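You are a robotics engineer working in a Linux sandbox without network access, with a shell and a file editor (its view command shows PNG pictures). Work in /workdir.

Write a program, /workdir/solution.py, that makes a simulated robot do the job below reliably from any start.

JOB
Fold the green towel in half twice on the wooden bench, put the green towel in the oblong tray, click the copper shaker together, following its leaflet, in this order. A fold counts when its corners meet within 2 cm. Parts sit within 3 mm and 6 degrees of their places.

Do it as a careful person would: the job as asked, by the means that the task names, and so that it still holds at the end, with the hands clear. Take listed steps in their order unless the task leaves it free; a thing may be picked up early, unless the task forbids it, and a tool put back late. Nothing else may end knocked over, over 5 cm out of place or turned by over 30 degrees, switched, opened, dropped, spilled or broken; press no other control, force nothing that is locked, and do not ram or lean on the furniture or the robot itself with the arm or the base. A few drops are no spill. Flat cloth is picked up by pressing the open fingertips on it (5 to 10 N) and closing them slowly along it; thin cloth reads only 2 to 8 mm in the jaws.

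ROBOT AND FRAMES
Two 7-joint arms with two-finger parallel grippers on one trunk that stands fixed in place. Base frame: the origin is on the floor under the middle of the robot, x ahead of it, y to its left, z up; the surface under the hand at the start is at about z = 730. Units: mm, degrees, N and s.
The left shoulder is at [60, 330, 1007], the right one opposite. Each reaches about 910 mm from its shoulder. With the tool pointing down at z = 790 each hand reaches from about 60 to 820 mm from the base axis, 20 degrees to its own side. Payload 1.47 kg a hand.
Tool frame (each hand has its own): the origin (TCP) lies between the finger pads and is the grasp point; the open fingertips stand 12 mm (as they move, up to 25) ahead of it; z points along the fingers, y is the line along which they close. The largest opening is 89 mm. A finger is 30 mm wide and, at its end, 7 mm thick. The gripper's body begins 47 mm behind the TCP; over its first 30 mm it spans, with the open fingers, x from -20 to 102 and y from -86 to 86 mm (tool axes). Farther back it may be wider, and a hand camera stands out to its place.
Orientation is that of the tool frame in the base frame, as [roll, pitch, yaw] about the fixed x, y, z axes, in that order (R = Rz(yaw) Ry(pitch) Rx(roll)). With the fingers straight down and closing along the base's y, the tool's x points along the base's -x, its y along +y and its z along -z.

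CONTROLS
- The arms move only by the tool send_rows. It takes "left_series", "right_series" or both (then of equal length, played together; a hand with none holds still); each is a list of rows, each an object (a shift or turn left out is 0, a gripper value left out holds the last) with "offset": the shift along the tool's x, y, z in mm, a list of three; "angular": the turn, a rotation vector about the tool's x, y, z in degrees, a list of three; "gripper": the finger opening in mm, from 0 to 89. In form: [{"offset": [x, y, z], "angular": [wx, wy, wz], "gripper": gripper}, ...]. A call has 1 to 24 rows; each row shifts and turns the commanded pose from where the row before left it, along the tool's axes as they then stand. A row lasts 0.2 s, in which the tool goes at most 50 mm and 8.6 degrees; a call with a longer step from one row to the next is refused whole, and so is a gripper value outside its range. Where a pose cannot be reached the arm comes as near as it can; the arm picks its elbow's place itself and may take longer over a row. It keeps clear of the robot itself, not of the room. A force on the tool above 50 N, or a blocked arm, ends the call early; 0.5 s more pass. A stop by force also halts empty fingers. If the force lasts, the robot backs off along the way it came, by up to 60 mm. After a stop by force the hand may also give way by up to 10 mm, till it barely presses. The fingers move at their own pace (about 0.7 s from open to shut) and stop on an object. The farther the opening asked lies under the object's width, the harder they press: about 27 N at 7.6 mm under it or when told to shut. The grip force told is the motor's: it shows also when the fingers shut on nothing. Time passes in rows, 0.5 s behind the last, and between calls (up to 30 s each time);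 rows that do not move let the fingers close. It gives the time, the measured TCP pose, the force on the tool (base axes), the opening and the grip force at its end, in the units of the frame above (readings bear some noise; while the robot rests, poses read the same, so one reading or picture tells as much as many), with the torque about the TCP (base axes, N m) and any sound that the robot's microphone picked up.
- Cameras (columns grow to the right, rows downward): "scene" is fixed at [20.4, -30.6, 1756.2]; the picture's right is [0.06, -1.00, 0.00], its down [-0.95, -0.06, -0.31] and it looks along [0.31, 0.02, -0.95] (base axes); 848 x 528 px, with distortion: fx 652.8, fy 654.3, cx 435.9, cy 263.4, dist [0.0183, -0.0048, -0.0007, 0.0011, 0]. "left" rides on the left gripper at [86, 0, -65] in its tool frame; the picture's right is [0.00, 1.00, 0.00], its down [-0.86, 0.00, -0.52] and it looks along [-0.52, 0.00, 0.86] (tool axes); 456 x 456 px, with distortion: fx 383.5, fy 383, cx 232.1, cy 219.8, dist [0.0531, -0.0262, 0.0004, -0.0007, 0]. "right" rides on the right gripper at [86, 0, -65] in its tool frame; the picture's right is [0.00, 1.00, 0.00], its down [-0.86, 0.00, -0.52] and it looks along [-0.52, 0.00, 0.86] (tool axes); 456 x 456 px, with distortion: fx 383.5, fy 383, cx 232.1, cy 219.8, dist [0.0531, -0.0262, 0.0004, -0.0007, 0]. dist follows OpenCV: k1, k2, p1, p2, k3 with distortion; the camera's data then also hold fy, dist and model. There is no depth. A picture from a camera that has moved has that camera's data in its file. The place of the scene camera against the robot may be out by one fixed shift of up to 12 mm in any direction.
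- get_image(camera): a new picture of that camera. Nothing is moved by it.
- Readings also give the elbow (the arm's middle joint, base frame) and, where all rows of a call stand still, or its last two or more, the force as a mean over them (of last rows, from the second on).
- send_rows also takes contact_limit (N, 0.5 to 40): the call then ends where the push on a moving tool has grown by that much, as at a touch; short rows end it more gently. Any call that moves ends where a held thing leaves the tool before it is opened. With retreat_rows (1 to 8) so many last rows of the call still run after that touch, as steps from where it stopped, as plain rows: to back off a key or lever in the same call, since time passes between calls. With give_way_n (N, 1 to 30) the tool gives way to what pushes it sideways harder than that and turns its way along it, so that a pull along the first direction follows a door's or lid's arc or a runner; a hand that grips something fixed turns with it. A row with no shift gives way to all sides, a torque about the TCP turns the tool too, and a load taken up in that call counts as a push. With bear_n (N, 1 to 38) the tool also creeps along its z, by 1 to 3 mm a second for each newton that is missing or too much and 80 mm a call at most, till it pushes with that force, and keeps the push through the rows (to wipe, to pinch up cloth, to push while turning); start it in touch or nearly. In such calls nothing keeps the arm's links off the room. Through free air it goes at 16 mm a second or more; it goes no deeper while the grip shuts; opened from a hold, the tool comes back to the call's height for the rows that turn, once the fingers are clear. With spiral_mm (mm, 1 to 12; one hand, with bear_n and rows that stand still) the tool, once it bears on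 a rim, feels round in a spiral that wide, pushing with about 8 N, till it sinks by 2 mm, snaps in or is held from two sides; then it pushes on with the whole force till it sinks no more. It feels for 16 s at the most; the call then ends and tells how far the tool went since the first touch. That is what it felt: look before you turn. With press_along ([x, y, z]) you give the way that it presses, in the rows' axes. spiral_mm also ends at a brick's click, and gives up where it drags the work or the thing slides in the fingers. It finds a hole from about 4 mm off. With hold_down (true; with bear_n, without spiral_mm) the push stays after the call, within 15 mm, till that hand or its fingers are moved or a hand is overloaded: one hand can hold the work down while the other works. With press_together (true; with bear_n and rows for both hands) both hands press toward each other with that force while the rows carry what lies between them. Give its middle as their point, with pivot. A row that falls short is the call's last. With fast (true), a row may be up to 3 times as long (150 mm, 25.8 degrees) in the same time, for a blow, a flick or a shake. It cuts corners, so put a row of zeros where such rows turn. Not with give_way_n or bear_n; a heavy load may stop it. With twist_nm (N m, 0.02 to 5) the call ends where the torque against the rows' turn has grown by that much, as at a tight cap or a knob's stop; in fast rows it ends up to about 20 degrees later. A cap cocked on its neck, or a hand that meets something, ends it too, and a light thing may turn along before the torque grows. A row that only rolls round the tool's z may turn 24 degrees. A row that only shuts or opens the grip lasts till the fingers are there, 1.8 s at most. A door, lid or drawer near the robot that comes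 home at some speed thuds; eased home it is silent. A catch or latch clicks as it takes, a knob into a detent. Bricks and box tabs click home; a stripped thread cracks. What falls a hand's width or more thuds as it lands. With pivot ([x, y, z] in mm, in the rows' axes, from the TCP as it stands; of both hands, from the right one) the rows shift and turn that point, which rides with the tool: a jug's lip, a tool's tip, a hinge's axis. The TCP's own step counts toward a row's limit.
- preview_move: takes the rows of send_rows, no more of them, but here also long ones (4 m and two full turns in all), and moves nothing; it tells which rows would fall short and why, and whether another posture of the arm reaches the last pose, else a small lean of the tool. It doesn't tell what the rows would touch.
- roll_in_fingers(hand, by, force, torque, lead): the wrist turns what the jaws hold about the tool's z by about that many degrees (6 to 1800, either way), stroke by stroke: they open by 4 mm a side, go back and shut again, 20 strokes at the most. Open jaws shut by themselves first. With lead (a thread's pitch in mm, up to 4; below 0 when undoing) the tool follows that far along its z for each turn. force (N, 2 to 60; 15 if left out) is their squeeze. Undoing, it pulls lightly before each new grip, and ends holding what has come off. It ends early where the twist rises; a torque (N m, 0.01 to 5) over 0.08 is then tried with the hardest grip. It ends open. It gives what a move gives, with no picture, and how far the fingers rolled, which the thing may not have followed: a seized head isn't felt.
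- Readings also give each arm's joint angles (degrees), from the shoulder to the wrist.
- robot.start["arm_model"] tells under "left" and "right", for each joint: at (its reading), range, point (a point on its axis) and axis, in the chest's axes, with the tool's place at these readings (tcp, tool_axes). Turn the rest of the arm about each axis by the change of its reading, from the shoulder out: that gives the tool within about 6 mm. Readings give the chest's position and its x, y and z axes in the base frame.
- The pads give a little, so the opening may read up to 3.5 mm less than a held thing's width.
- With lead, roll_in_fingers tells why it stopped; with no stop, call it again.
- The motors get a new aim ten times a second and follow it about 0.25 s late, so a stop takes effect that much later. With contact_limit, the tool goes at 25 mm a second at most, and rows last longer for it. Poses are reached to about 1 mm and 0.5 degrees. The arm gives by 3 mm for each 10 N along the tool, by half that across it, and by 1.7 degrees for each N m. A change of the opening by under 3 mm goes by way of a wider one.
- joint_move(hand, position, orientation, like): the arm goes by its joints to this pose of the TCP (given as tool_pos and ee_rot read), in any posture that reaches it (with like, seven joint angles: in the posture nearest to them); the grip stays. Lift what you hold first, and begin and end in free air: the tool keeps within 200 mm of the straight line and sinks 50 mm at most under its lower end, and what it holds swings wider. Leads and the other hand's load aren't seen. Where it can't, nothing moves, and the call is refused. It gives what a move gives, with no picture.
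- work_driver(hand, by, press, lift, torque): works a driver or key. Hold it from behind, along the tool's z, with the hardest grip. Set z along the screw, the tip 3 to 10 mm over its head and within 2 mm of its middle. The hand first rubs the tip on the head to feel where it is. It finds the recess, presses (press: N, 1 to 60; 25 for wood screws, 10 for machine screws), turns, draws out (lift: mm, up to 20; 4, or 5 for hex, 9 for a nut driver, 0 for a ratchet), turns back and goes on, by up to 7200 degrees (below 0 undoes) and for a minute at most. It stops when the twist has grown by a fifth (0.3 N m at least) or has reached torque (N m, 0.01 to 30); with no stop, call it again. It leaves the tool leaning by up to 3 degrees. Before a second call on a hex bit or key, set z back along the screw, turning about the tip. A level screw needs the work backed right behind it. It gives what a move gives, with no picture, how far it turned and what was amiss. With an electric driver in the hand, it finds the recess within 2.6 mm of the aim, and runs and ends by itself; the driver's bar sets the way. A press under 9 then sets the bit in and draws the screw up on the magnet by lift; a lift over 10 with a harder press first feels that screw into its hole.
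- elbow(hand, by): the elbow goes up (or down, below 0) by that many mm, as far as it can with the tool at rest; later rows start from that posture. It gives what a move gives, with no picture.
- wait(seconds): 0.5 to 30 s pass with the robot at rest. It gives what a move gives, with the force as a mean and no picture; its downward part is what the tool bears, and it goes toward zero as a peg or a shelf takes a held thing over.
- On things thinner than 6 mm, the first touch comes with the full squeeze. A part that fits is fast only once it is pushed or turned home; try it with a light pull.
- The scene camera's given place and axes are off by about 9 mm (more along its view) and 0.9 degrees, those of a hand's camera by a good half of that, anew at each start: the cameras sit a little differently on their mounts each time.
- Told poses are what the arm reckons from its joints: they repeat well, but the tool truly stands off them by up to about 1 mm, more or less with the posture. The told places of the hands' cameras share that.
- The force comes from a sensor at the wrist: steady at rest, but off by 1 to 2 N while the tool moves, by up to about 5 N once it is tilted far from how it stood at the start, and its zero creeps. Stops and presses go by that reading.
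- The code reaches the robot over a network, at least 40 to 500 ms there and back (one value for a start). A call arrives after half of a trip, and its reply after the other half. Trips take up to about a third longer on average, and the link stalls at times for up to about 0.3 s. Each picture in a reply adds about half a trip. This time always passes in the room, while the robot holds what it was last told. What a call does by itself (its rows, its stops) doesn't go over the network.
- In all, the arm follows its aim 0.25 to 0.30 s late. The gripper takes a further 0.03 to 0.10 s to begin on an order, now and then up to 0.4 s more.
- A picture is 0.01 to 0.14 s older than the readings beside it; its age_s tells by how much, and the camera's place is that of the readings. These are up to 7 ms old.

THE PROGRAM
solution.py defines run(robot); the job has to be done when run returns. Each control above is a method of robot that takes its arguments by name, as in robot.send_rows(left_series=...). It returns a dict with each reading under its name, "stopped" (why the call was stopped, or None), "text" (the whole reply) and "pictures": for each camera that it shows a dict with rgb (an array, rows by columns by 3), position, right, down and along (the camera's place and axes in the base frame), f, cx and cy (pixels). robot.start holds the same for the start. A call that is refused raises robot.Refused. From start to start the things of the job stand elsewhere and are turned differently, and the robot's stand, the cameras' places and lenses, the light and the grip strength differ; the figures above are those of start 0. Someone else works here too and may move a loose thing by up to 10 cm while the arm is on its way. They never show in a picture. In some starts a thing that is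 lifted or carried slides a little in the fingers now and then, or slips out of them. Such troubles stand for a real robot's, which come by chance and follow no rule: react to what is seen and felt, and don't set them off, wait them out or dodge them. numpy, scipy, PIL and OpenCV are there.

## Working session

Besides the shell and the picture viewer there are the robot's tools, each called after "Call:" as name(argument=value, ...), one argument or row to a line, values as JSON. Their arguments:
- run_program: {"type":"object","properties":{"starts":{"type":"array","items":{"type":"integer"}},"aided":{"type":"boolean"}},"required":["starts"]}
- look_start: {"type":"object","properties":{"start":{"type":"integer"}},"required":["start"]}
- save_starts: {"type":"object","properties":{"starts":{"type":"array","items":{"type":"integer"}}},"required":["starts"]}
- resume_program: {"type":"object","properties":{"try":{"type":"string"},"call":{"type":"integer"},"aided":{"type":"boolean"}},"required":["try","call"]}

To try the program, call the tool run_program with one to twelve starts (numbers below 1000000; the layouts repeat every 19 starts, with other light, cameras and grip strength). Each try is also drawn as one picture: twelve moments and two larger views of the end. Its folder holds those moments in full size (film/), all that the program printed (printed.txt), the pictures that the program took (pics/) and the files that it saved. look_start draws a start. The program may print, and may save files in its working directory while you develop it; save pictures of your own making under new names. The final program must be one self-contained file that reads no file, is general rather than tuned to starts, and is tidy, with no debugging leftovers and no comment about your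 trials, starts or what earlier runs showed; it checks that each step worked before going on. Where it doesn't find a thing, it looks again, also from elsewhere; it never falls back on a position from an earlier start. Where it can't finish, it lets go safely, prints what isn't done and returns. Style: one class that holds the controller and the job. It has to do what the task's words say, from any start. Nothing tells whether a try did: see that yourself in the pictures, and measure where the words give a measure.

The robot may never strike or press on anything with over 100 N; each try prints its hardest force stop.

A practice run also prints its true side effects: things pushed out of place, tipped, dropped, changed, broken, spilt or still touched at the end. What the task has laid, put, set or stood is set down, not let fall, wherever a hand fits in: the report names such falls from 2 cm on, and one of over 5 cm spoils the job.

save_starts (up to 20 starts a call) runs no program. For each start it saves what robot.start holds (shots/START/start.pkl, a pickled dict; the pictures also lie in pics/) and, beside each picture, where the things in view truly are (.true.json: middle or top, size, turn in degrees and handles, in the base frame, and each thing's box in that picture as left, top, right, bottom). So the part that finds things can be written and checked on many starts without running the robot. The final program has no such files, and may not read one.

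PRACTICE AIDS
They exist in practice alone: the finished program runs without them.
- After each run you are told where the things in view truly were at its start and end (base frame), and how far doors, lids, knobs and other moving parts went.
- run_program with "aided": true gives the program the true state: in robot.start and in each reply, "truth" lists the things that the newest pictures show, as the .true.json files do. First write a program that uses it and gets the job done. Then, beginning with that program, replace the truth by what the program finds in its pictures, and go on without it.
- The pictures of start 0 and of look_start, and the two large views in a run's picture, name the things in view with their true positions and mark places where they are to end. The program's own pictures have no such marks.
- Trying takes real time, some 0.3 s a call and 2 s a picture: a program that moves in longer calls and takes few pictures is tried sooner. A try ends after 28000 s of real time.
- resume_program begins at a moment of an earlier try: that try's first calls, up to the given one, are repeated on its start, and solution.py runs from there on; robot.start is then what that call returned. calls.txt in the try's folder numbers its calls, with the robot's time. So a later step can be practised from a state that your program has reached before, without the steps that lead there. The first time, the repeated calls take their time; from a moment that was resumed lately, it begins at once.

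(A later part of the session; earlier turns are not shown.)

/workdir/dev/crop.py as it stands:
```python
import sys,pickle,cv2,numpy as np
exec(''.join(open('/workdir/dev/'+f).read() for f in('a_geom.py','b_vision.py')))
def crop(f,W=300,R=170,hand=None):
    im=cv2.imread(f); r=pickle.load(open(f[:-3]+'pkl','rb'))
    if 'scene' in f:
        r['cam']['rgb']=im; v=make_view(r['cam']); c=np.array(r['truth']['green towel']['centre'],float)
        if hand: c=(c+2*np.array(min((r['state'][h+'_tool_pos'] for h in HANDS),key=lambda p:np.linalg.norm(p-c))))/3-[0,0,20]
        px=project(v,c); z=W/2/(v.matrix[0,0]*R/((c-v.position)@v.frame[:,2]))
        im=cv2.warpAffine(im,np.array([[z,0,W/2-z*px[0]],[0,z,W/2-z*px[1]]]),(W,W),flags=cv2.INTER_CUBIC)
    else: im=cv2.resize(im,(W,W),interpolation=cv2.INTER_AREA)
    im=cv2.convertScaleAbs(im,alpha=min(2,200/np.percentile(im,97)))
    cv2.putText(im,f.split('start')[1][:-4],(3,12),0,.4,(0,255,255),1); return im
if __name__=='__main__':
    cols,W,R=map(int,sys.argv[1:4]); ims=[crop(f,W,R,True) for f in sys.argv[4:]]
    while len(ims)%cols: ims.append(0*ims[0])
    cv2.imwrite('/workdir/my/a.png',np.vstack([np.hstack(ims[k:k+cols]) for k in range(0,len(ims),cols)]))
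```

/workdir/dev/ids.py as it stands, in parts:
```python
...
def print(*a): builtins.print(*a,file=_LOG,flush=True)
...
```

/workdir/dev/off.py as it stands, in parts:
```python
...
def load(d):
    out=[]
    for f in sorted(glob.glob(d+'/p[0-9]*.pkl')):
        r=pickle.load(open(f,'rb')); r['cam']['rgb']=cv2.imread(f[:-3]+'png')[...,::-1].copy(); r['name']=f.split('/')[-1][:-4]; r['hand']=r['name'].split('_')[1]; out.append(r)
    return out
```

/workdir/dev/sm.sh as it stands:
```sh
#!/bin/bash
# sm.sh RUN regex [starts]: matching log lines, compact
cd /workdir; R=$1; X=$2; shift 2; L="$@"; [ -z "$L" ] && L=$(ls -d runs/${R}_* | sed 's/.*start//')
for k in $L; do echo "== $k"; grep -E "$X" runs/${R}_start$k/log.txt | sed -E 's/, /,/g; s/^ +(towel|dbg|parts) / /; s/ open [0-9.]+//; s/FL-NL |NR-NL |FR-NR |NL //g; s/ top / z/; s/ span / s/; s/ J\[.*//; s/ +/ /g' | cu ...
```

```bash
cd /workdir; W=100 dev/sm.sh 031 'parts .*cap|dbg (aside|marks cap)|REFUSED|reach' 1 7 | awk '/^==/{n=0} {n++; if(n<26)print}' | sed 's/np.float64//'
```

```text
== 1
 gripped w33.3 cap [382,-362,730,749] t0
 INJECT cap [562,-109,726,768] t91
 gripped w33.3 cap [562,-110,726,768] t91
 INJECT cap [548,-112,730,749] t180
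 found 0.85 (0,0.0) 2 cap [548,-112,730,749] t180
 sight share 0.93 cap [548,-112,730,749] t180 err[-0.3,0.1]
 marks cap [0.29 0.51 0.8 ]
 aside 180 0.0 24.07 28 100.0 46.31 [556.13 -97.05 753.83]
 gripped w32.8 cap [548,-112,730,749] t180
 turned cap [595,-68,730,749] t180
 left cap [595,-68,730,749] t180
 found 0.56 (91,(87.0)) 2 cap [595,-68,730,749] t180
 found 1.00 (0,0.0) 2 cap [595,-68,730,749] t180
 sight share 0.86 cap [595,-68,730,749] t180 err[-0.3,0.3]
 marks cap [0.3 0.59 0.89]
 aside 180 0.0 11.12 28 100.0 39.36 [556.13 -97.05 753.83]
 !! right hand out of reach,approached as far as the arm can: row 6 (row 6: the arm is stretched; sh
 gripped w32.8 cap [595,-68,730,749] t180
 turned cap [578,-87,769,811] t82
 set 21.4 cap [579,-87,750,792] t81
 left cap [612,-81,730,749] t180
 found 0.55 (91,(270.0)) 2 cap [612,-81,730,749] t180
 found 1.00 (0,0.0) 2 cap [612,-81,730,749] t180
 sight share 0.92 cap [612,-81,730,749] t180 err[0.4,0.3]
== 7
 gripped w33.5 cap [485,-281,730,749] t0
 INJECT cap [539,51,729,765] t91
 found 0.63 (91,(45.0)) 2 cap [539,51,729,765] t91
 found 0.97 (91,(39.0)) 2 cap [539,51,729,765] t91
 aside 91 39.0 39.0 21 91 48.88 [482.47 101.26 754.47]
 !! right hand out of reach,approached as far as the arm can: row 16 (row 16: the arm is stretched; 
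 gripped w33.1 cap [540,51,729,765] t91
 turned cap [492,112,779,799] t178
 set 19.7 cap [492,113,758,779] t178
 left cap [492,112,730,749] t180
 found 0.50 (0,0.0) 1 cap [492,112,730,749] t180
 found 0.99 (0,0.0) 2 cap [492,112,730,749] t180
 sight share 0.94 cap [492,112,730,749] t180 err[0.2,-0.5]
 marks cap [0.21 0.46 0.64]
 aside 180 0.0 0.6 28 100.0 81.43 [482.34 101.13 753.83]
 !! right hand out of reach,approached as far as the arm can: row 8 (row 8: the arm is stretched; sh
 gripped w33.1 cap [491,112,730,749] t180
 turned cap [499,117,764,814] t80
 set 24.1 cap [500,116,747,797] t80
 left cap [527,145,730,749] t180
 found 0.50 (0,0.0) 1 cap [527,145,730,749] t180
 found 1.00 (0,0.0) 2 cap [527,145,730,749] t180
 sight share 0.89 cap [527,145,730,749] t180 err[0.1,-0.6]
 marks cap [0.21 0.42 0.64]
```

```bash
cd /workdir; cat > dev/obj.py <<'E'
import glob,pickle,sys
last=None
for f in sorted(glob.glob('/workdir/runs/'+sys.argv[1]+'/p[0-9]*.pkl')):
    r=pickle.load(open(f,'rb')); t=r['truth'].get(sys.argv[2])
    v=t and (t.get('centre',t.get('top')),t.get('yaw'),t.get('tilt'))
    if v!=last: print(f.split('/')[-1][:-4],r['tag'],v); last=v
E
python3 dev/obj.py 031_start10 tray; W=110 dev/sm.sh 031 'towel |!!|pull' 10; python3 dev/crop.py 3 400 170 runs/031_start10/p01{3,4,6}_*.png
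```

```text
p001_scene find_towel<do ([432.0, 408.0, 734.0], -91.0, None)
p014_left sight_corner<first_fold ([326.0, 392.0, 737.0], -125.0, None)
p016_left view_from_above<survey_towel ([328.0, 390.0, 735.0], -125.0, None)
== 10
 pull -109.9 -9.0 [ -0.54 -20.49]
 slid [ -1. -20.] [313,295,731] [289,18,2] [-4,-417,0] [296,18,1] z737 s524 524
 pinched w[2.8,2.8] [313,295,731] [278,10,11] [-2,-416,0] [282,33,8] z745 s510 510
 over [299,289,731] [69,-32,22] [4,-417,0] [75,23,48] z789 s417 417
 down [297,288,731] [30,-27,1] [6,-417,0] [61,17,10] z760 s417 417
 opened [297,288,731] [21,-15,11] [6,-417,0] [9,6,9] z760 s417 417
 !! stops so far: 1,the hardest at 50 N / stopped in row 6 (left hand): the force on the tool passed its limit
 !! stops so far: 1,the hardest at 50 N
 FOLD1 [299,289,731] [20,-16,13] [4,-418,0] [9,6,9] z756 s418 418
 !! stops so far: 1,the hardest at 50 N
 !! stops so far: 1,the hardest at 50 N
 !! stops so far: 1,the hardest at 50 N
 !! stops so far: 1,the hardest at 50 N
 !! stops so far: 1,the hardest at 50 N
```

View /workdir/my/a.png

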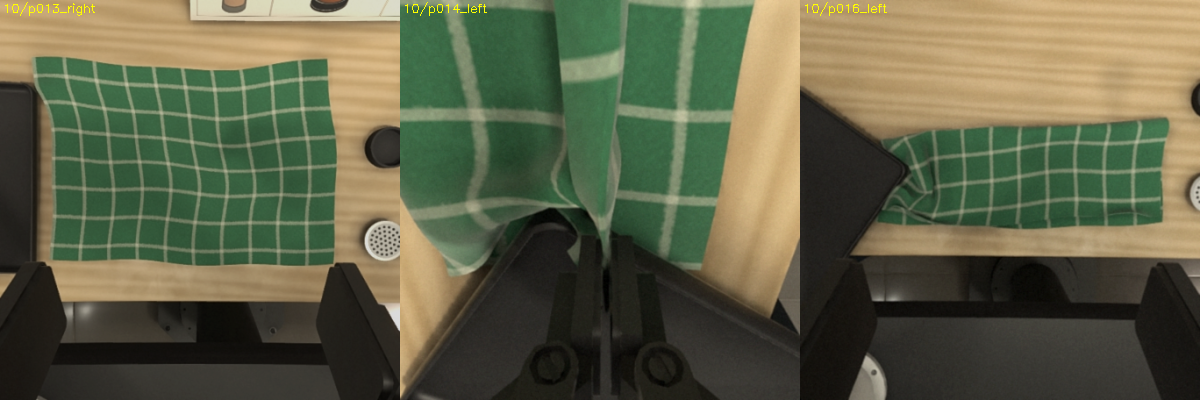

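```bash
cd /workdir; grep -A17 -m1 "dbg aside" runs/031_start7/log.txt | sed 's/, /,/g; s/<stand_aside//; s/<bring_part//; s/ M\[.*//' | cut -c1-260; grep -B3 "parts set " runs/031_start{1,7,16}/log.txt runs/030_start18/log.txt | grep "lower" | sed 's/.*t=[0-9.]* //; s/, /,/g' | cut -c1-140 | awk 'NR<3||NR>17'
```

```text
   dbg aside 91 39.0 39.0 21 91 48.88 [482.47 101.26 754.47]
#235 [pick]  t=492.1 r [535.3,55.4,923.1] [46,-12,16] F[0.2,-0.1,-0.7] w51.6 g0.0 J[41,67,-12,18,10,115,-8]
    !! right hand out of reach,approached as far as the arm can: row 16 (row 16: the arm is stretched; short by 12.0 mm and 7.0 degrees) / hardest press of base,trunk or arm so far: 54 N / stops so far: 1
#236 [lower<pick]  t=498.8 r [544.9,55.1,777.0] [39,-13,17] F[0.1,-0.1,-0.3] w51.6 g0.1 J[43,66,-10,45,9,91,-4]
    !! hardest press of base,trunk or arm so far: 54 N / stops so far: 1
#237 [lower<pick]  t=500.2 r [543.1,55.0,763.1] [39,-13,16] F[0.0,-0.3,-0.2] w51.6 g0.1 J[43,66,-11,47,9,89,-4]
    !! hardest press of base,trunk or arm so far: 54 N / stops so far: 1
#238 [settle<pick]  t=501.3 r [544.6,54.9,762.2] [39,-13,17] F[0.2,-0.2,-0.3] w51.6 g0.1 J[43,67,-10,44,9,90,-3]
    !! hardest press of base,trunk or arm so far: 54 N / stops so far: 1
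#239 [settle<pick]  t=502.4 r [544.1,54.8,761.7] [39,-13,17] F[0.2,-0.1,-0.2] w51.6 g0.1 J[43,67,-10,46,9,89,-4]
    !! hardest press of base,trunk or arm so far: 54 N / stops so far: 1
#240 [pick]  t=504.2 r [544.2,54.9,761.9] [39,-13,17] F[0.1,0.0,-0.1] w33.1 g24.5 J[43,67,-10,46,9,89,-4]
    !! hardest press of base,trunk or arm so far: 54 N / stops so far: 1
  parts gripped w33.1 cap [540,51,729,765] t91
#241 [stand_aside]  t=509.7 r [481.4,101.4,794.6] [46,50,-49] F[0.0,-0.3,-0.2] w33.1 g25.1 J[36,52,11,128,1,-69,-10]
    !! hardest press of base,trunk or arm so far: 54 N / stops so far: 1
  parts turned cap [492,112,779,799] t178
#242 [lower]  t=514.2 r [481.6,101.8,774.2] [46,50,-49] F[-0.1,-0.6,-0.8] w33.1 g24.6 J[36,56,11,125,0,-71,-10]
r [556.8,-96.9,775.2] [25,30,-66] F[-0.6,0.9,-3.1] w32.8 g27.7 J[26,56,0,134,1,-82,0] M[0.12,-0.41,-0.16]
r [557.0,-97.4,759.4] [25,31,-65] F[-0.5,0.9,-3.0] w32.8 g27.7 J[30,59,-5,132,0,-83,5] M[0.13,-0.39,-0.15]
r [492.6,112.2,786.0] [45,51,-51] F[1.1,0.0,-1.1] w54.7 g25.7 J[29,58,20,122,0,-70,-18] M[0.0,0.06,0.13]
r [494.3,55.7,793.3] [41,48,-55] F[1.1,0.1,-1.4] w54.4 g25.5 J[31,54,12,130,0,-76,-11] M[0.03,0.05,0.09]
r [493.5,64.2,775.3] [42,48,-53] F[-0.9,0.1,-1.5] w54.7 g21.9 J[63,60,-22,128,3,-75,20] M[0.14,-0.17,-0.07]
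r [492.7,64.4,761.4] [42,48,-53] F[-0.6,-0.3,-1.0] w50.4 g21.7 J[68,64,-27,126,4,-76,26] M[0.1,-0.14,-0.05]
```

```bash
cd /workdir; grep -B4 -m1 "hardest press" runs/031_start7/log.txt | sed 's/, /,/g; s/ M\[.*//' | cut -c1-330; echo; grep -A1 "^#242" runs/031_start7/log.txt | tail -1 | cut -c1-300;  grep -h "parts set " runs/031_start{1,7,16}/log.txt | awk '{printf "%s/%s ",$3,$NF}'; echo; grep -h "parts left " runs/031_start{1,7,16}/log.txt | awk '{printf "%s ",$NF}'; echo; grep -c "hardest press" runs/03[01]_*/log.txt runs/02[89]_*/log.txt | grep -v ":0"; F=$(grep -B12 -m1 "dbg aside" runs/031_start7/log.txt | grep PIC | awk '{print $3}' | tail -1); echo $F
```

```text
  parts gripped w33.5 cap [485,-281,730,749] t0
#216 [bring_part<build_shaker]  t=449.2 r [520.7,33.5,899.3] [38,0,0] F[0.2,0.5,-0.1] w33.5 g24.8 J[24,27,17,94,-9,61,5]
#217 [bring_part<build_shaker]  t=452.4 r [520.5,33.3,793.4] [39,45,-56] F[0.1,-0.2,-0.6] w33.1 g24.2 J[56,55,-19,130,1,-74,16]
#218 [lower<bring_part]  t=456.3 r [520.5,32.2,780.1] [38,45,-57] F[-0.1,-0.2,-0.4] w33.1 g25.1 J[55,58,-18,128,2,-75,16]
    !! the right wrist leant on something,up to 54 N / hardest press of base,trunk or arm so far: 54 N / stops so far: 1 / stopped in row 12 (right hand): the arm was blocked (hand on something outside); the commanded pose is now the measured one

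    !! the right forearm leant on something, up to 53 N / hardest press of base, trunk or arm so far: 54 N / stops so far: 2 / stopped in row 15 (right hand): the arm was blocked (forearm on something outside); the commanded pose is now the measured one
21.4/t81 5.6/t80 7.4/t179 21.1/t80 27.1/t80 22.8/t79 24.0/t80 19.7/t178 24.1/t80 10.4/t80 23.3/t80 3.4/t160 22.2/t80 22.1/t80 24.5/t80 24.1/t80 23.6/t80 22.1/t80 15.2/t2 
t180 t180 t180 t180 t180 t180 t180 t180 t180 t180 t180 t180 t180 t180 t180 t91 t180 t180 t180 t180 t180 t180 t180 t180 t86 t0 
runs/031_start1/log.txt:203
runs/031_start16/log.txt:120
runs/031_start7/log.txt:249
p048_right
```

```bash
cd /workdir; cat > /tmp/fk.py <<'E'
import pickle,numpy as np
from scipy.spatial.transform import Rotation
m=pickle.load(open('/workdir/shots/7/start.pkl','rb'))['arm_model']['right']
def fk(a):
    P=np.array(m['point']+[m['tcp']],float); A=np.array(m['axis'],float)
    for k in reversed(range(7)):
        t=Rotation.from_rotvec(np.array(m['axis'][k])/np.linalg.norm(m['axis'][k])*(a[k]-m['at'][k]),degrees=True)
        P[k:]=m['point'][k]+t.apply(P[k:]-m['point'][k]); A[k:]=t.apply(A[k:])
    return P+[0,0,1007.1],A
if __name__=='__main__':
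    print(m['range'])
    for a in ([0,20,0,100,0,60,0],[36,56,11,125,0,-71,-10]):
        P,A=fk(a); print(np.c_[P[:7].round(),A.round(1)].tolist(),P[7].round())
    for a in ([55,58,-18,128,2,-75,16],[31,54,12,130,0,-76,-11],[68,64,-27,126,4,-76,26]): print(fk(a)[0][4:].round().tolist())
E
python3 /tmp/fk.py; ls runs/031_start7/film | head -20 | tr '\n' ' '
```

```text
[[-175.0, 175.0], [-116.0, 118.0], [-175.0, 175.0], [-3.0, 181.0], [-175.0, 175.0], [-95.0, 178.0], [-175.0, 175.0]]
[[60.0, -330.0, 1007.0, 0.0, 0.0, 1.0], [60.0, -330.0, 1007.0, -0.0, 1.0, -0.0], [160.0, -330.0, 1282.0, 0.3, 0.0, 0.9], [210.0, -330.0, 1264.0, -0.0, 1.0, -0.0], [545.0, -330.0, 1160.0, 0.9, 0.0, -0.5], [545.0, -330.0, 1160.0, -0.0, 1.0, -0.0], [621.0, -330.0, 1063.0, 0.0, -0.0, -1.0]] [ 621. -330.  914.]
[[60.0, -330.0, 1007.0, 0.0, 0.0, 1.0], [60.0, -330.0, 1007.0, -0.6, 0.8, -0.0], [257.0, -187.0, 1171.0, 0.7, 0.5, 0.6], [274.0, -162.0, 1128.0, -0.7, 0.7, 0.2], [293.0, -72.0, 789.0, -0.1, 0.1, -1.0], [293.0, -72.0, 789.0, -0.7, 0.7, 0.2], [383.0, 2.0, 828.0, 0.7, 0.7, -0.3]] [483. 103. 779.]
[[330.0, -143.0, 784.0], [330.0, -143.0, 784.0], [408.0, -56.0, 823.0], [520.0, 31.0, 776.0]]
[[292.0, -102.0, 796.0], [292.0, -102.0, 796.0], [388.0, -37.0, 839.0], [495.0, 58.0, 795.0]]
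[[325.0, -129.0, 774.0], [325.0, -129.0, 774.0], [386.0, -28.0, 810.0], [490.0, 69.0, 765.0]]
00_0s.png 01_36s.png 02_89s.png 03_133s.png 04_192s.png 05_270s.png 06_422s.png 07_594s.png 08_745s.png 09_874s.png 10_1078s.png 11_1234s.png 
```

View /workdir/runs/031_start7/film.png

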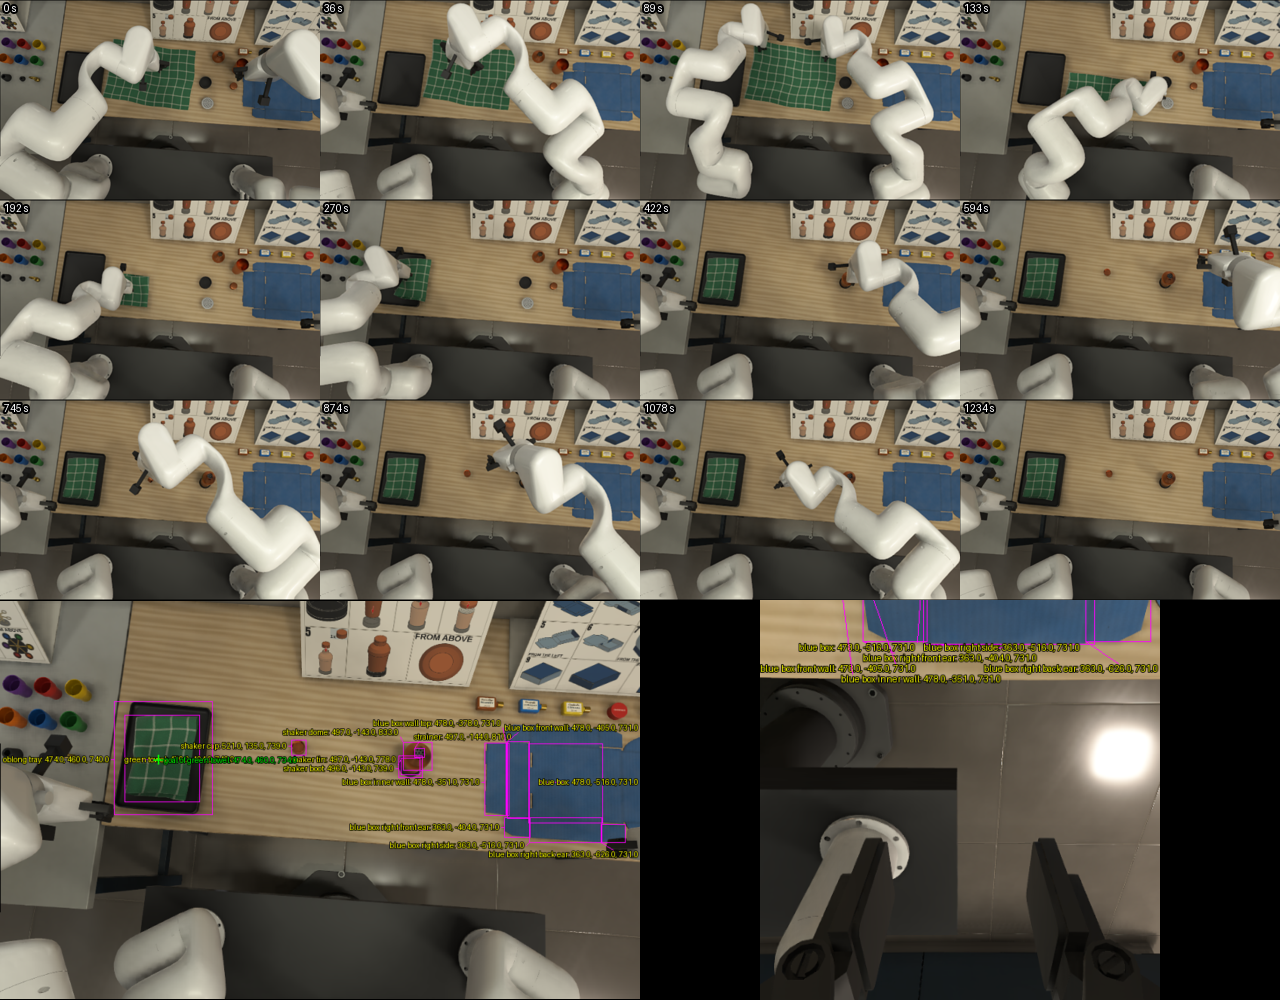

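```bash
cd /workdir/dev; ls; wc -l a_geom.py b_vision.py b2_parts.py c_ctrl.py d_towel.py e_shaker.py f_main.py g_run.py
```

```text
a_geom.py
armgen.py
b2_parts.py
b_vision.py
bd.sh
c_ctrl.py
core0.py
crop.py
d_towel.py
d_towel_old.py
devmix.py
e1.py
e10.py
e2.py
e3.py
e4.py
e5.py
e6.py
e7.py
e8.py
e9.py
e_shaker.py
e_shaker_old.py
ed.py
f1.py
f2.py
f3.py
f4.py
f5.py
f_main.py
g1.py
g2.py
g3.py
g4.py
g5.py
g_run.py
h_dev.py
ids.py
ids_gen.py
last.sh
lg.sh
lib0.py
lint.py
m1.py
mk.sh
mock.py
mont.py
obj.py
off.py
pc.py
sm.sh
t1.py
t2.py
t3.py
t4.py
t5.py
t6.py
t7.py
t8.py
t9.py
tl.sh
tw.sh
vis0.py
ws.sh
x6.py
  122 a_geom.py
  185 b_vision.py
  186 b2_parts.py
  134 c_ctrl.py
  275 d_towel.py
  255 e_shaker.py
   34 f_main.py
    9 g_run.py
 1200 total
```

```bash
cd /workdir/dev; cat a_geom.py c_ctrl.py f_main.py g_run.py
```

```text
"""Fold the towel twice, lay it in the tray and click the shaker together.

Lengths are in mm and angles in degrees, in the robot's base frame. A pose is the vector
[x, y, z, heading, tilt x, tilt y]: the heading is the way the hand camera stands out, and the
tilt is a rotation vector that leans the fingers away from straight down.
"""
from collections import namedtuple
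from types import SimpleNamespace

import cv2
import numpy as np
from scipy.optimize import least_squares
from scipy.spatial import cKDTree
from scipy.spatial.transform import Rotation

HANDS = ("left", "right")
SIDE = {"left": 1, "right": -1}
OTHER = {"left": "right", "right": "left"}
BENCH_Z = 730.0
LAYER = 1.5
CLOTH_Z = BENCH_Z + LAYER
REACH = 718.0
OPEN = 89.0
CLEAR = 185.0
CAMERA_PLACE = np.array([86.0, 0.0, -65.0])
CAMERA_SLANT = 31.2
HAND_BOXES = [[(-22, -86, -120), (22, 86, -42)], [(0, -32, -110), (104, 32, -47)], [(-46, -46, -300), (46, 46, -80)]]
RAISE = 72.0
MOUNT_SPREAD = np.array([5.0, 5.0, 8.0, 0.5, 0.5, 0.5])
TOWEL_SIZE = np.array([300.0, 423.0])
FOLD_SLACK = 18.0
ARCH = np.linspace(0.0, 1.0, 16)
TRAY_SIZE = np.array([268.0, 203.0])
TRAY_CORNER = 14.0
TRAY_FLOOR_Z = BENCH_Z + 4.0
TRAY_RIM_Z = BENCH_Z + 20.0

# The shaker's parts in the leaflet's order. rings: radius and height of the circles that make the outline;
# lip: those of its sharpest edge, across which the colour `mix` rises outward; seat: the foot's height in
# the finished shaker; hold: how far above the foot the fingertips end; rests: the tilts at which it can lie
# with another outline than upright; marked: whether its top has dark marks, if only they tell it from its foot.
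Part = namedtuple("Part", "name colour size rings lip mix seat hold snaps rests marked", defaults=(False, (), None))
PARTS = (
    Part("boot", "black", 58, rings=[(29, 0), (29, 18)], lip=[(29, 0), (29, 18)], mix=(1, 1, 1),
         seat=0.0, hold=4.0),
    Part("tin", "copper", 58, rings=[(22.5, 0), (29, 88)], lip=[(27.5, 88)], mix=(1, 0, 0),
         seat=4.0, hold=60.0, rests=(86, 180)),
    Part("strainer", "pale", 58, rings=[(25, 0), (29, 13.5)], lip=[(29, 13)], mix=(1, 0, -1),
         seat=80.0, hold=7.0, marked=True),
    Part("dome", "copper", 63, rings=[(31.5, 0), (31, 12), (25, 25), (14, 43)], lip=[(11.5, 43)], mix=(1, 0, -1),
         seat=81.5, hold=2.5, snaps=True, rests=(118, 180)),
    Part("cap", "copper", 34, rings=[(17, 0), (16.5, 19)], lip=[(17, 0), (16.5, 18)], mix=(0, 1, 1),
         seat=113.0, hold=5.0, snaps=True, rests=(91,), marked=False),
)


# ---------------------------------------------------------------- geometry

def wrap(angle, period=360.0):
    return (angle + period / 2) % period - period / 2


def bearing(v):
    return float(np.degrees(np.arctan2(v[1], v[0])))


def direction(angle):
    return np.array([np.cos(np.radians(angle)), np.sin(np.radians(angle))])


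def across(v):
    return np.array([-v[1], v[0]])


def unit(v):
    return np.asarray(v, float) / np.linalg.norm(v)


def distance(a, b):
    return float(np.hypot(a[0] - b[0], a[1] - b[1]))


def pose(xy, z, heading, tilt=(0.0, 0.0)):
    return np.array([xy[0], xy[1], z, heading, tilt[0], tilt[1]], float)


def shifted(p, xy=(0.0, 0.0), z=0.0):
    return p + np.array([xy[0], xy[1], z, 0.0, 0.0, 0.0])


def lean(toward, angle):
    """The tilt that points the fingers by `angle` toward the bearing `toward`."""
    return -across(direction(toward)) * angle


def axes(p):
    upright = Rotation.from_euler("xz", [180.0, p[3]], degrees=True)
    return (Rotation.from_rotvec([p[4], p[5], 0.0], degrees=True) * upright).as_matrix()


def tips(opening):
    """How far the fingertips stand ahead of the TCP; they swing forward as the jaws shut."""
    return float(np.sqrt(55.0 ** 2 - (opening / 2 - 9.5) ** 2) - 30.0)


def view_pose(target, height, heading, slant=0.0):
    """The pose from which the hand camera, `height` above the bench, looks at `target`."""
    p = pose((0, 0), 0, heading, lean(heading, CAMERA_SLANT - slant))
    camera = np.append(target[:2] + direction(heading) * height * np.tan(np.radians(slant)), BENCH_Z + height)
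    p[:3] = camera - axes(p) @ CAMERA_PLACE
    return p


def circle(count):
    return direction(np.arange(count) * 360.0 / count).T


def room(p, opening, points):
    """The least distance of these points from the hand at this pose; below 0 inside it."""
    boxes = np.array([[(-15, -opening / 2 - 14, -40), (15, opening / 2 + 14, tips(opening))]] + HAND_BOXES)
    local = ((points - p[:3]) @ axes(p))[:, None]
    return float(np.maximum(boxes[:, 0] - local, local - boxes[:, 1]).max(-1).min(initial=1000.0))

class Job:
    """The controller of both arms and the steps of the job."""

    def __init__(self, robot):
        self.robot = robot
        self.state = robot.start
        self.arm_model = robot.start["arm_model"]
        self.chest = np.array(robot.start["chest position"], float)
        self.shoulder = {hand: self.chest[:2] + self.arm_model[hand]["point"][0][:2] for hand in HANDS}
        self.mount = {camera: np.zeros(6) for camera in ("scene",) + HANDS}
        self.places = {}
        self.leaflet = np.zeros((0, 2))
        self.snaps = 0
        self.left_to_do = ["folding the towel twice", "putting it in the tray", "clicking the shaker together"]

    # ------------------------------------------------------------ controller

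    def call(self, control, **arguments):
        reply = getattr(self.robot, control)(**arguments)
        if "left_tool_pos" in reply:
            self.state = reply
        self.snaps += any(line.startswith("heard") and "snap" in line for line in reply["text"].splitlines())
        return reply

    def picture(self, camera):
        return self.call("get_image", camera=camera)["pictures"][camera]

    def look(self, camera):
        return make_view(self.picture(camera), self.mount[camera])

    def width(self, hand):
        return self.state[hand + "_grip_width"]

    def azimuth(self, hand, xy):
        return bearing(np.asarray(xy[:2]) - self.shoulder[hand])

    def unwound(self, hand, p):
        """The pose with its heading counted so that turning to it never crosses the wrist's end stop."""
        out = self.azimuth(hand, p)
        return pose(p, p[2], out + wrap(p[3] - out), p[4:])

    def where(self, hand):
        turn = Rotation.from_euler("xyz", self.state[hand + "_ee_rot"], degrees=True)
        tilt = Rotation.align_vectors([turn.as_matrix()[:, 2]], [[0.0, 0.0, -1.0]])[0]
        place = self.state[hand + "_tool_pos"]
        heading = bearing((tilt.inv() * turn).as_matrix()[:, 0])
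        return self.unwound(hand, pose(place, place[2], heading, tilt.as_rotvec(degrees=True)))

    def move(self, paths, step=45.0, turn=7.0, **options):
        """Take each hand through its list of (pose, opening), in step; False if that was cut short."""
        at = {hand: self.where(hand) for hand in paths}
        rows = {hand: [] for hand in paths}
        for points in zip(*paths.values()):
            goal = {hand: self.unwound(hand, p) for hand, (p, _) in zip(paths, points)}
            ways = [goal[hand] - at[hand] for hand in paths]
            count = 1 + int(max(max(np.linalg.norm(way[:3]) / step, np.linalg.norm(way[3:]) / turn) for way in ways))
            for hand, (_, opening) in zip(paths, points):
                stations = np.linspace(at[hand], goal[hand], count + 1)
                for a, b in zip(stations, stations[1:]):
                    row = {"offset": (axes(a).T @ (b - a)[:3]).tolist(),
                           "angular": Rotation.from_matrix(axes(a).T @ axes(b)).as_rotvec(degrees=True).tolist()}
                    if opening is not None:
                        row["gripper"] = float(opening)
                    rows[hand].append(row)
            at = goal
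        for first in range(0, max(map(len, rows.values())), 24):
            series = {hand + "_series": rows[hand][first:first + 24] for hand in rows}
            reply = self.call("send_rows", **series, **options)
            if reply["stopped"] or "out of reach" in reply["text"]:
                return False
        return True

    def posture(self, hand, p):
        """Joint angles that reach the pose with the elbow up, and by how much they miss it."""
        model = self.arm_model[hand]
        p = self.unwound(hand, p)
        out, wanted, sign = self.azimuth(hand, p), axes(p), np.sign(model["axis"][0][2])

        def miss(angles):
            tcp, frame = np.array(model["tcp"], float), np.array(model["tool_axes"], float).T
            for k in reversed(range(7)):
                turn = Rotation.from_rotvec(unit(model["axis"][k]) * (angles[k] - model["at"][k]), degrees=True)
                tcp, frame = model["point"][k] + turn.apply(tcp - model["point"][k]), turn.as_matrix() @ frame
            return np.r_[self.chest + tcp - p[:3], 200 * (frame - wanted).ravel(), 0.05 * angles[2]]

        low, high = np.array(model["range"]).T
        guess = np.clip([sign * out, 0.0, 0.0, 100.0, 0.0, 70.0, -sign * (p[3] - out)], low + 1, high - 1)
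        fit = least_squares(miss, guess, bounds=(low, high), max_nfev=30)
        return fit.x, float(np.linalg.norm(fit.fun[:-1]))

    def swing(self, hand, *choices):
        """Go through free air to the first of these poses that the arm can take; False if there is none."""
        for p in choices:
            angles, miss = self.posture(hand, p)
            if miss > 5.0:
                continue
            try:
                reply = self.call("joint_move", hand=hand, position=p[:3].tolist(), like=angles.tolist(),
                                  orientation=Rotation.from_matrix(axes(p)).as_euler("xyz", degrees=True).tolist())
            except self.robot.Refused:
                if self.move({hand: [(p, None)]}):
                    return True
            else:
                if not reply["stopped"]:
                    return True
        return False

    def rise(self, hands, height=220.0):
        """Lift these hands straight up to that height above the bench."""
        for _ in range(2):
            low = {hand: self.where(hand) for hand in hands if self.where(hand)[2] < BENCH_Z + height - 8}
            if low:
                self.move({hand: [(pose(p, BENCH_Z + height, p[3], p[4:]), None)] for hand, p in low.items()})

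    def grip(self, hands, opening):
        if any(abs(self.width(hand) - opening) > 3 for hand in hands):
            self.move({hand: [(self.where(hand), opening)] * 3 for hand in hands})

    def park(self, hand):
        self.rise([hand])
        place = pose(self.shoulder[hand] + [240.0, SIDE[hand] * 140.0], BENCH_Z + 320, 0.0)
        if np.abs(self.where(hand) - place).max() > 10:
            self.swing(hand, place)

    def view_from_above(self, hand, target, height, heading=0.0, slant=3.0):
        """Aim the hand camera at `target`, from another side if the arm cannot do it from this one."""
        self.rise([hand])
        self.grip([hand], OPEN)
        out = self.azimuth(hand, target)
        self.swing(hand, view_pose(target, height, heading, slant),
                   *(view_pose(target, height, out, other) for other in (0.0, 15.0, -15.0, -30.0)))
        return self.picture(hand)


    # ------------------------------------------------------------ the job

    def do(self):
        self.rise(HANDS, 330)
        self.park("right")
        self.park("left")
        middle = self.find_towel()
        self.calibrate("left", middle)
        tray = self.find_tray(middle + [0.0, 330.0])
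        self.park("left")
        self.calibrate("right", middle)
        beside = middle - [0.0, 345.0]
        self.find_parts(PARTS[0], beside)
        towel = self.survey_towel("right", middle, 1)
        bench_edge = see_bench_edge(towel)
        towel = self.first_fold(self.draw_near(towel, tray, bench_edge))
        towel = self.second_fold(self.make_room(towel, tray, bench_edge))
        self.left_to_do.pop(0)
        self.lay_in_tray(towel, tray)
        self.left_to_do.pop(0)
        if self.V.get("shaker", 1): self.build_shaker(beside, middle)
        self.left_to_do.pop(0)

    def stand_clear(self):
        """Let go of whatever is held, close above where it rests, and take both hands away."""
        for hand in HANDS:
            if self.state[hand + "_grasp_force"] > 2:
                here = self.where(hand)
                self.move({hand: [(pose(here, BENCH_Z + 8 + tips(self.width(hand)), here[3]), None)]},
                          step=5, contact_limit=4.0)
                self.grip([hand], min(self.width(hand) + 18, OPEN))
        for hand in HANDS:
            self.park(hand)


def run(robot):
    job = Job(robot)
    try:
        job.do()
    except (RuntimeError, robot.Refused) as trouble:
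        print(f"Stopped, as {trouble}. Not done: {', '.join(job.left_to_do)}.")
    job.stand_clear()
```

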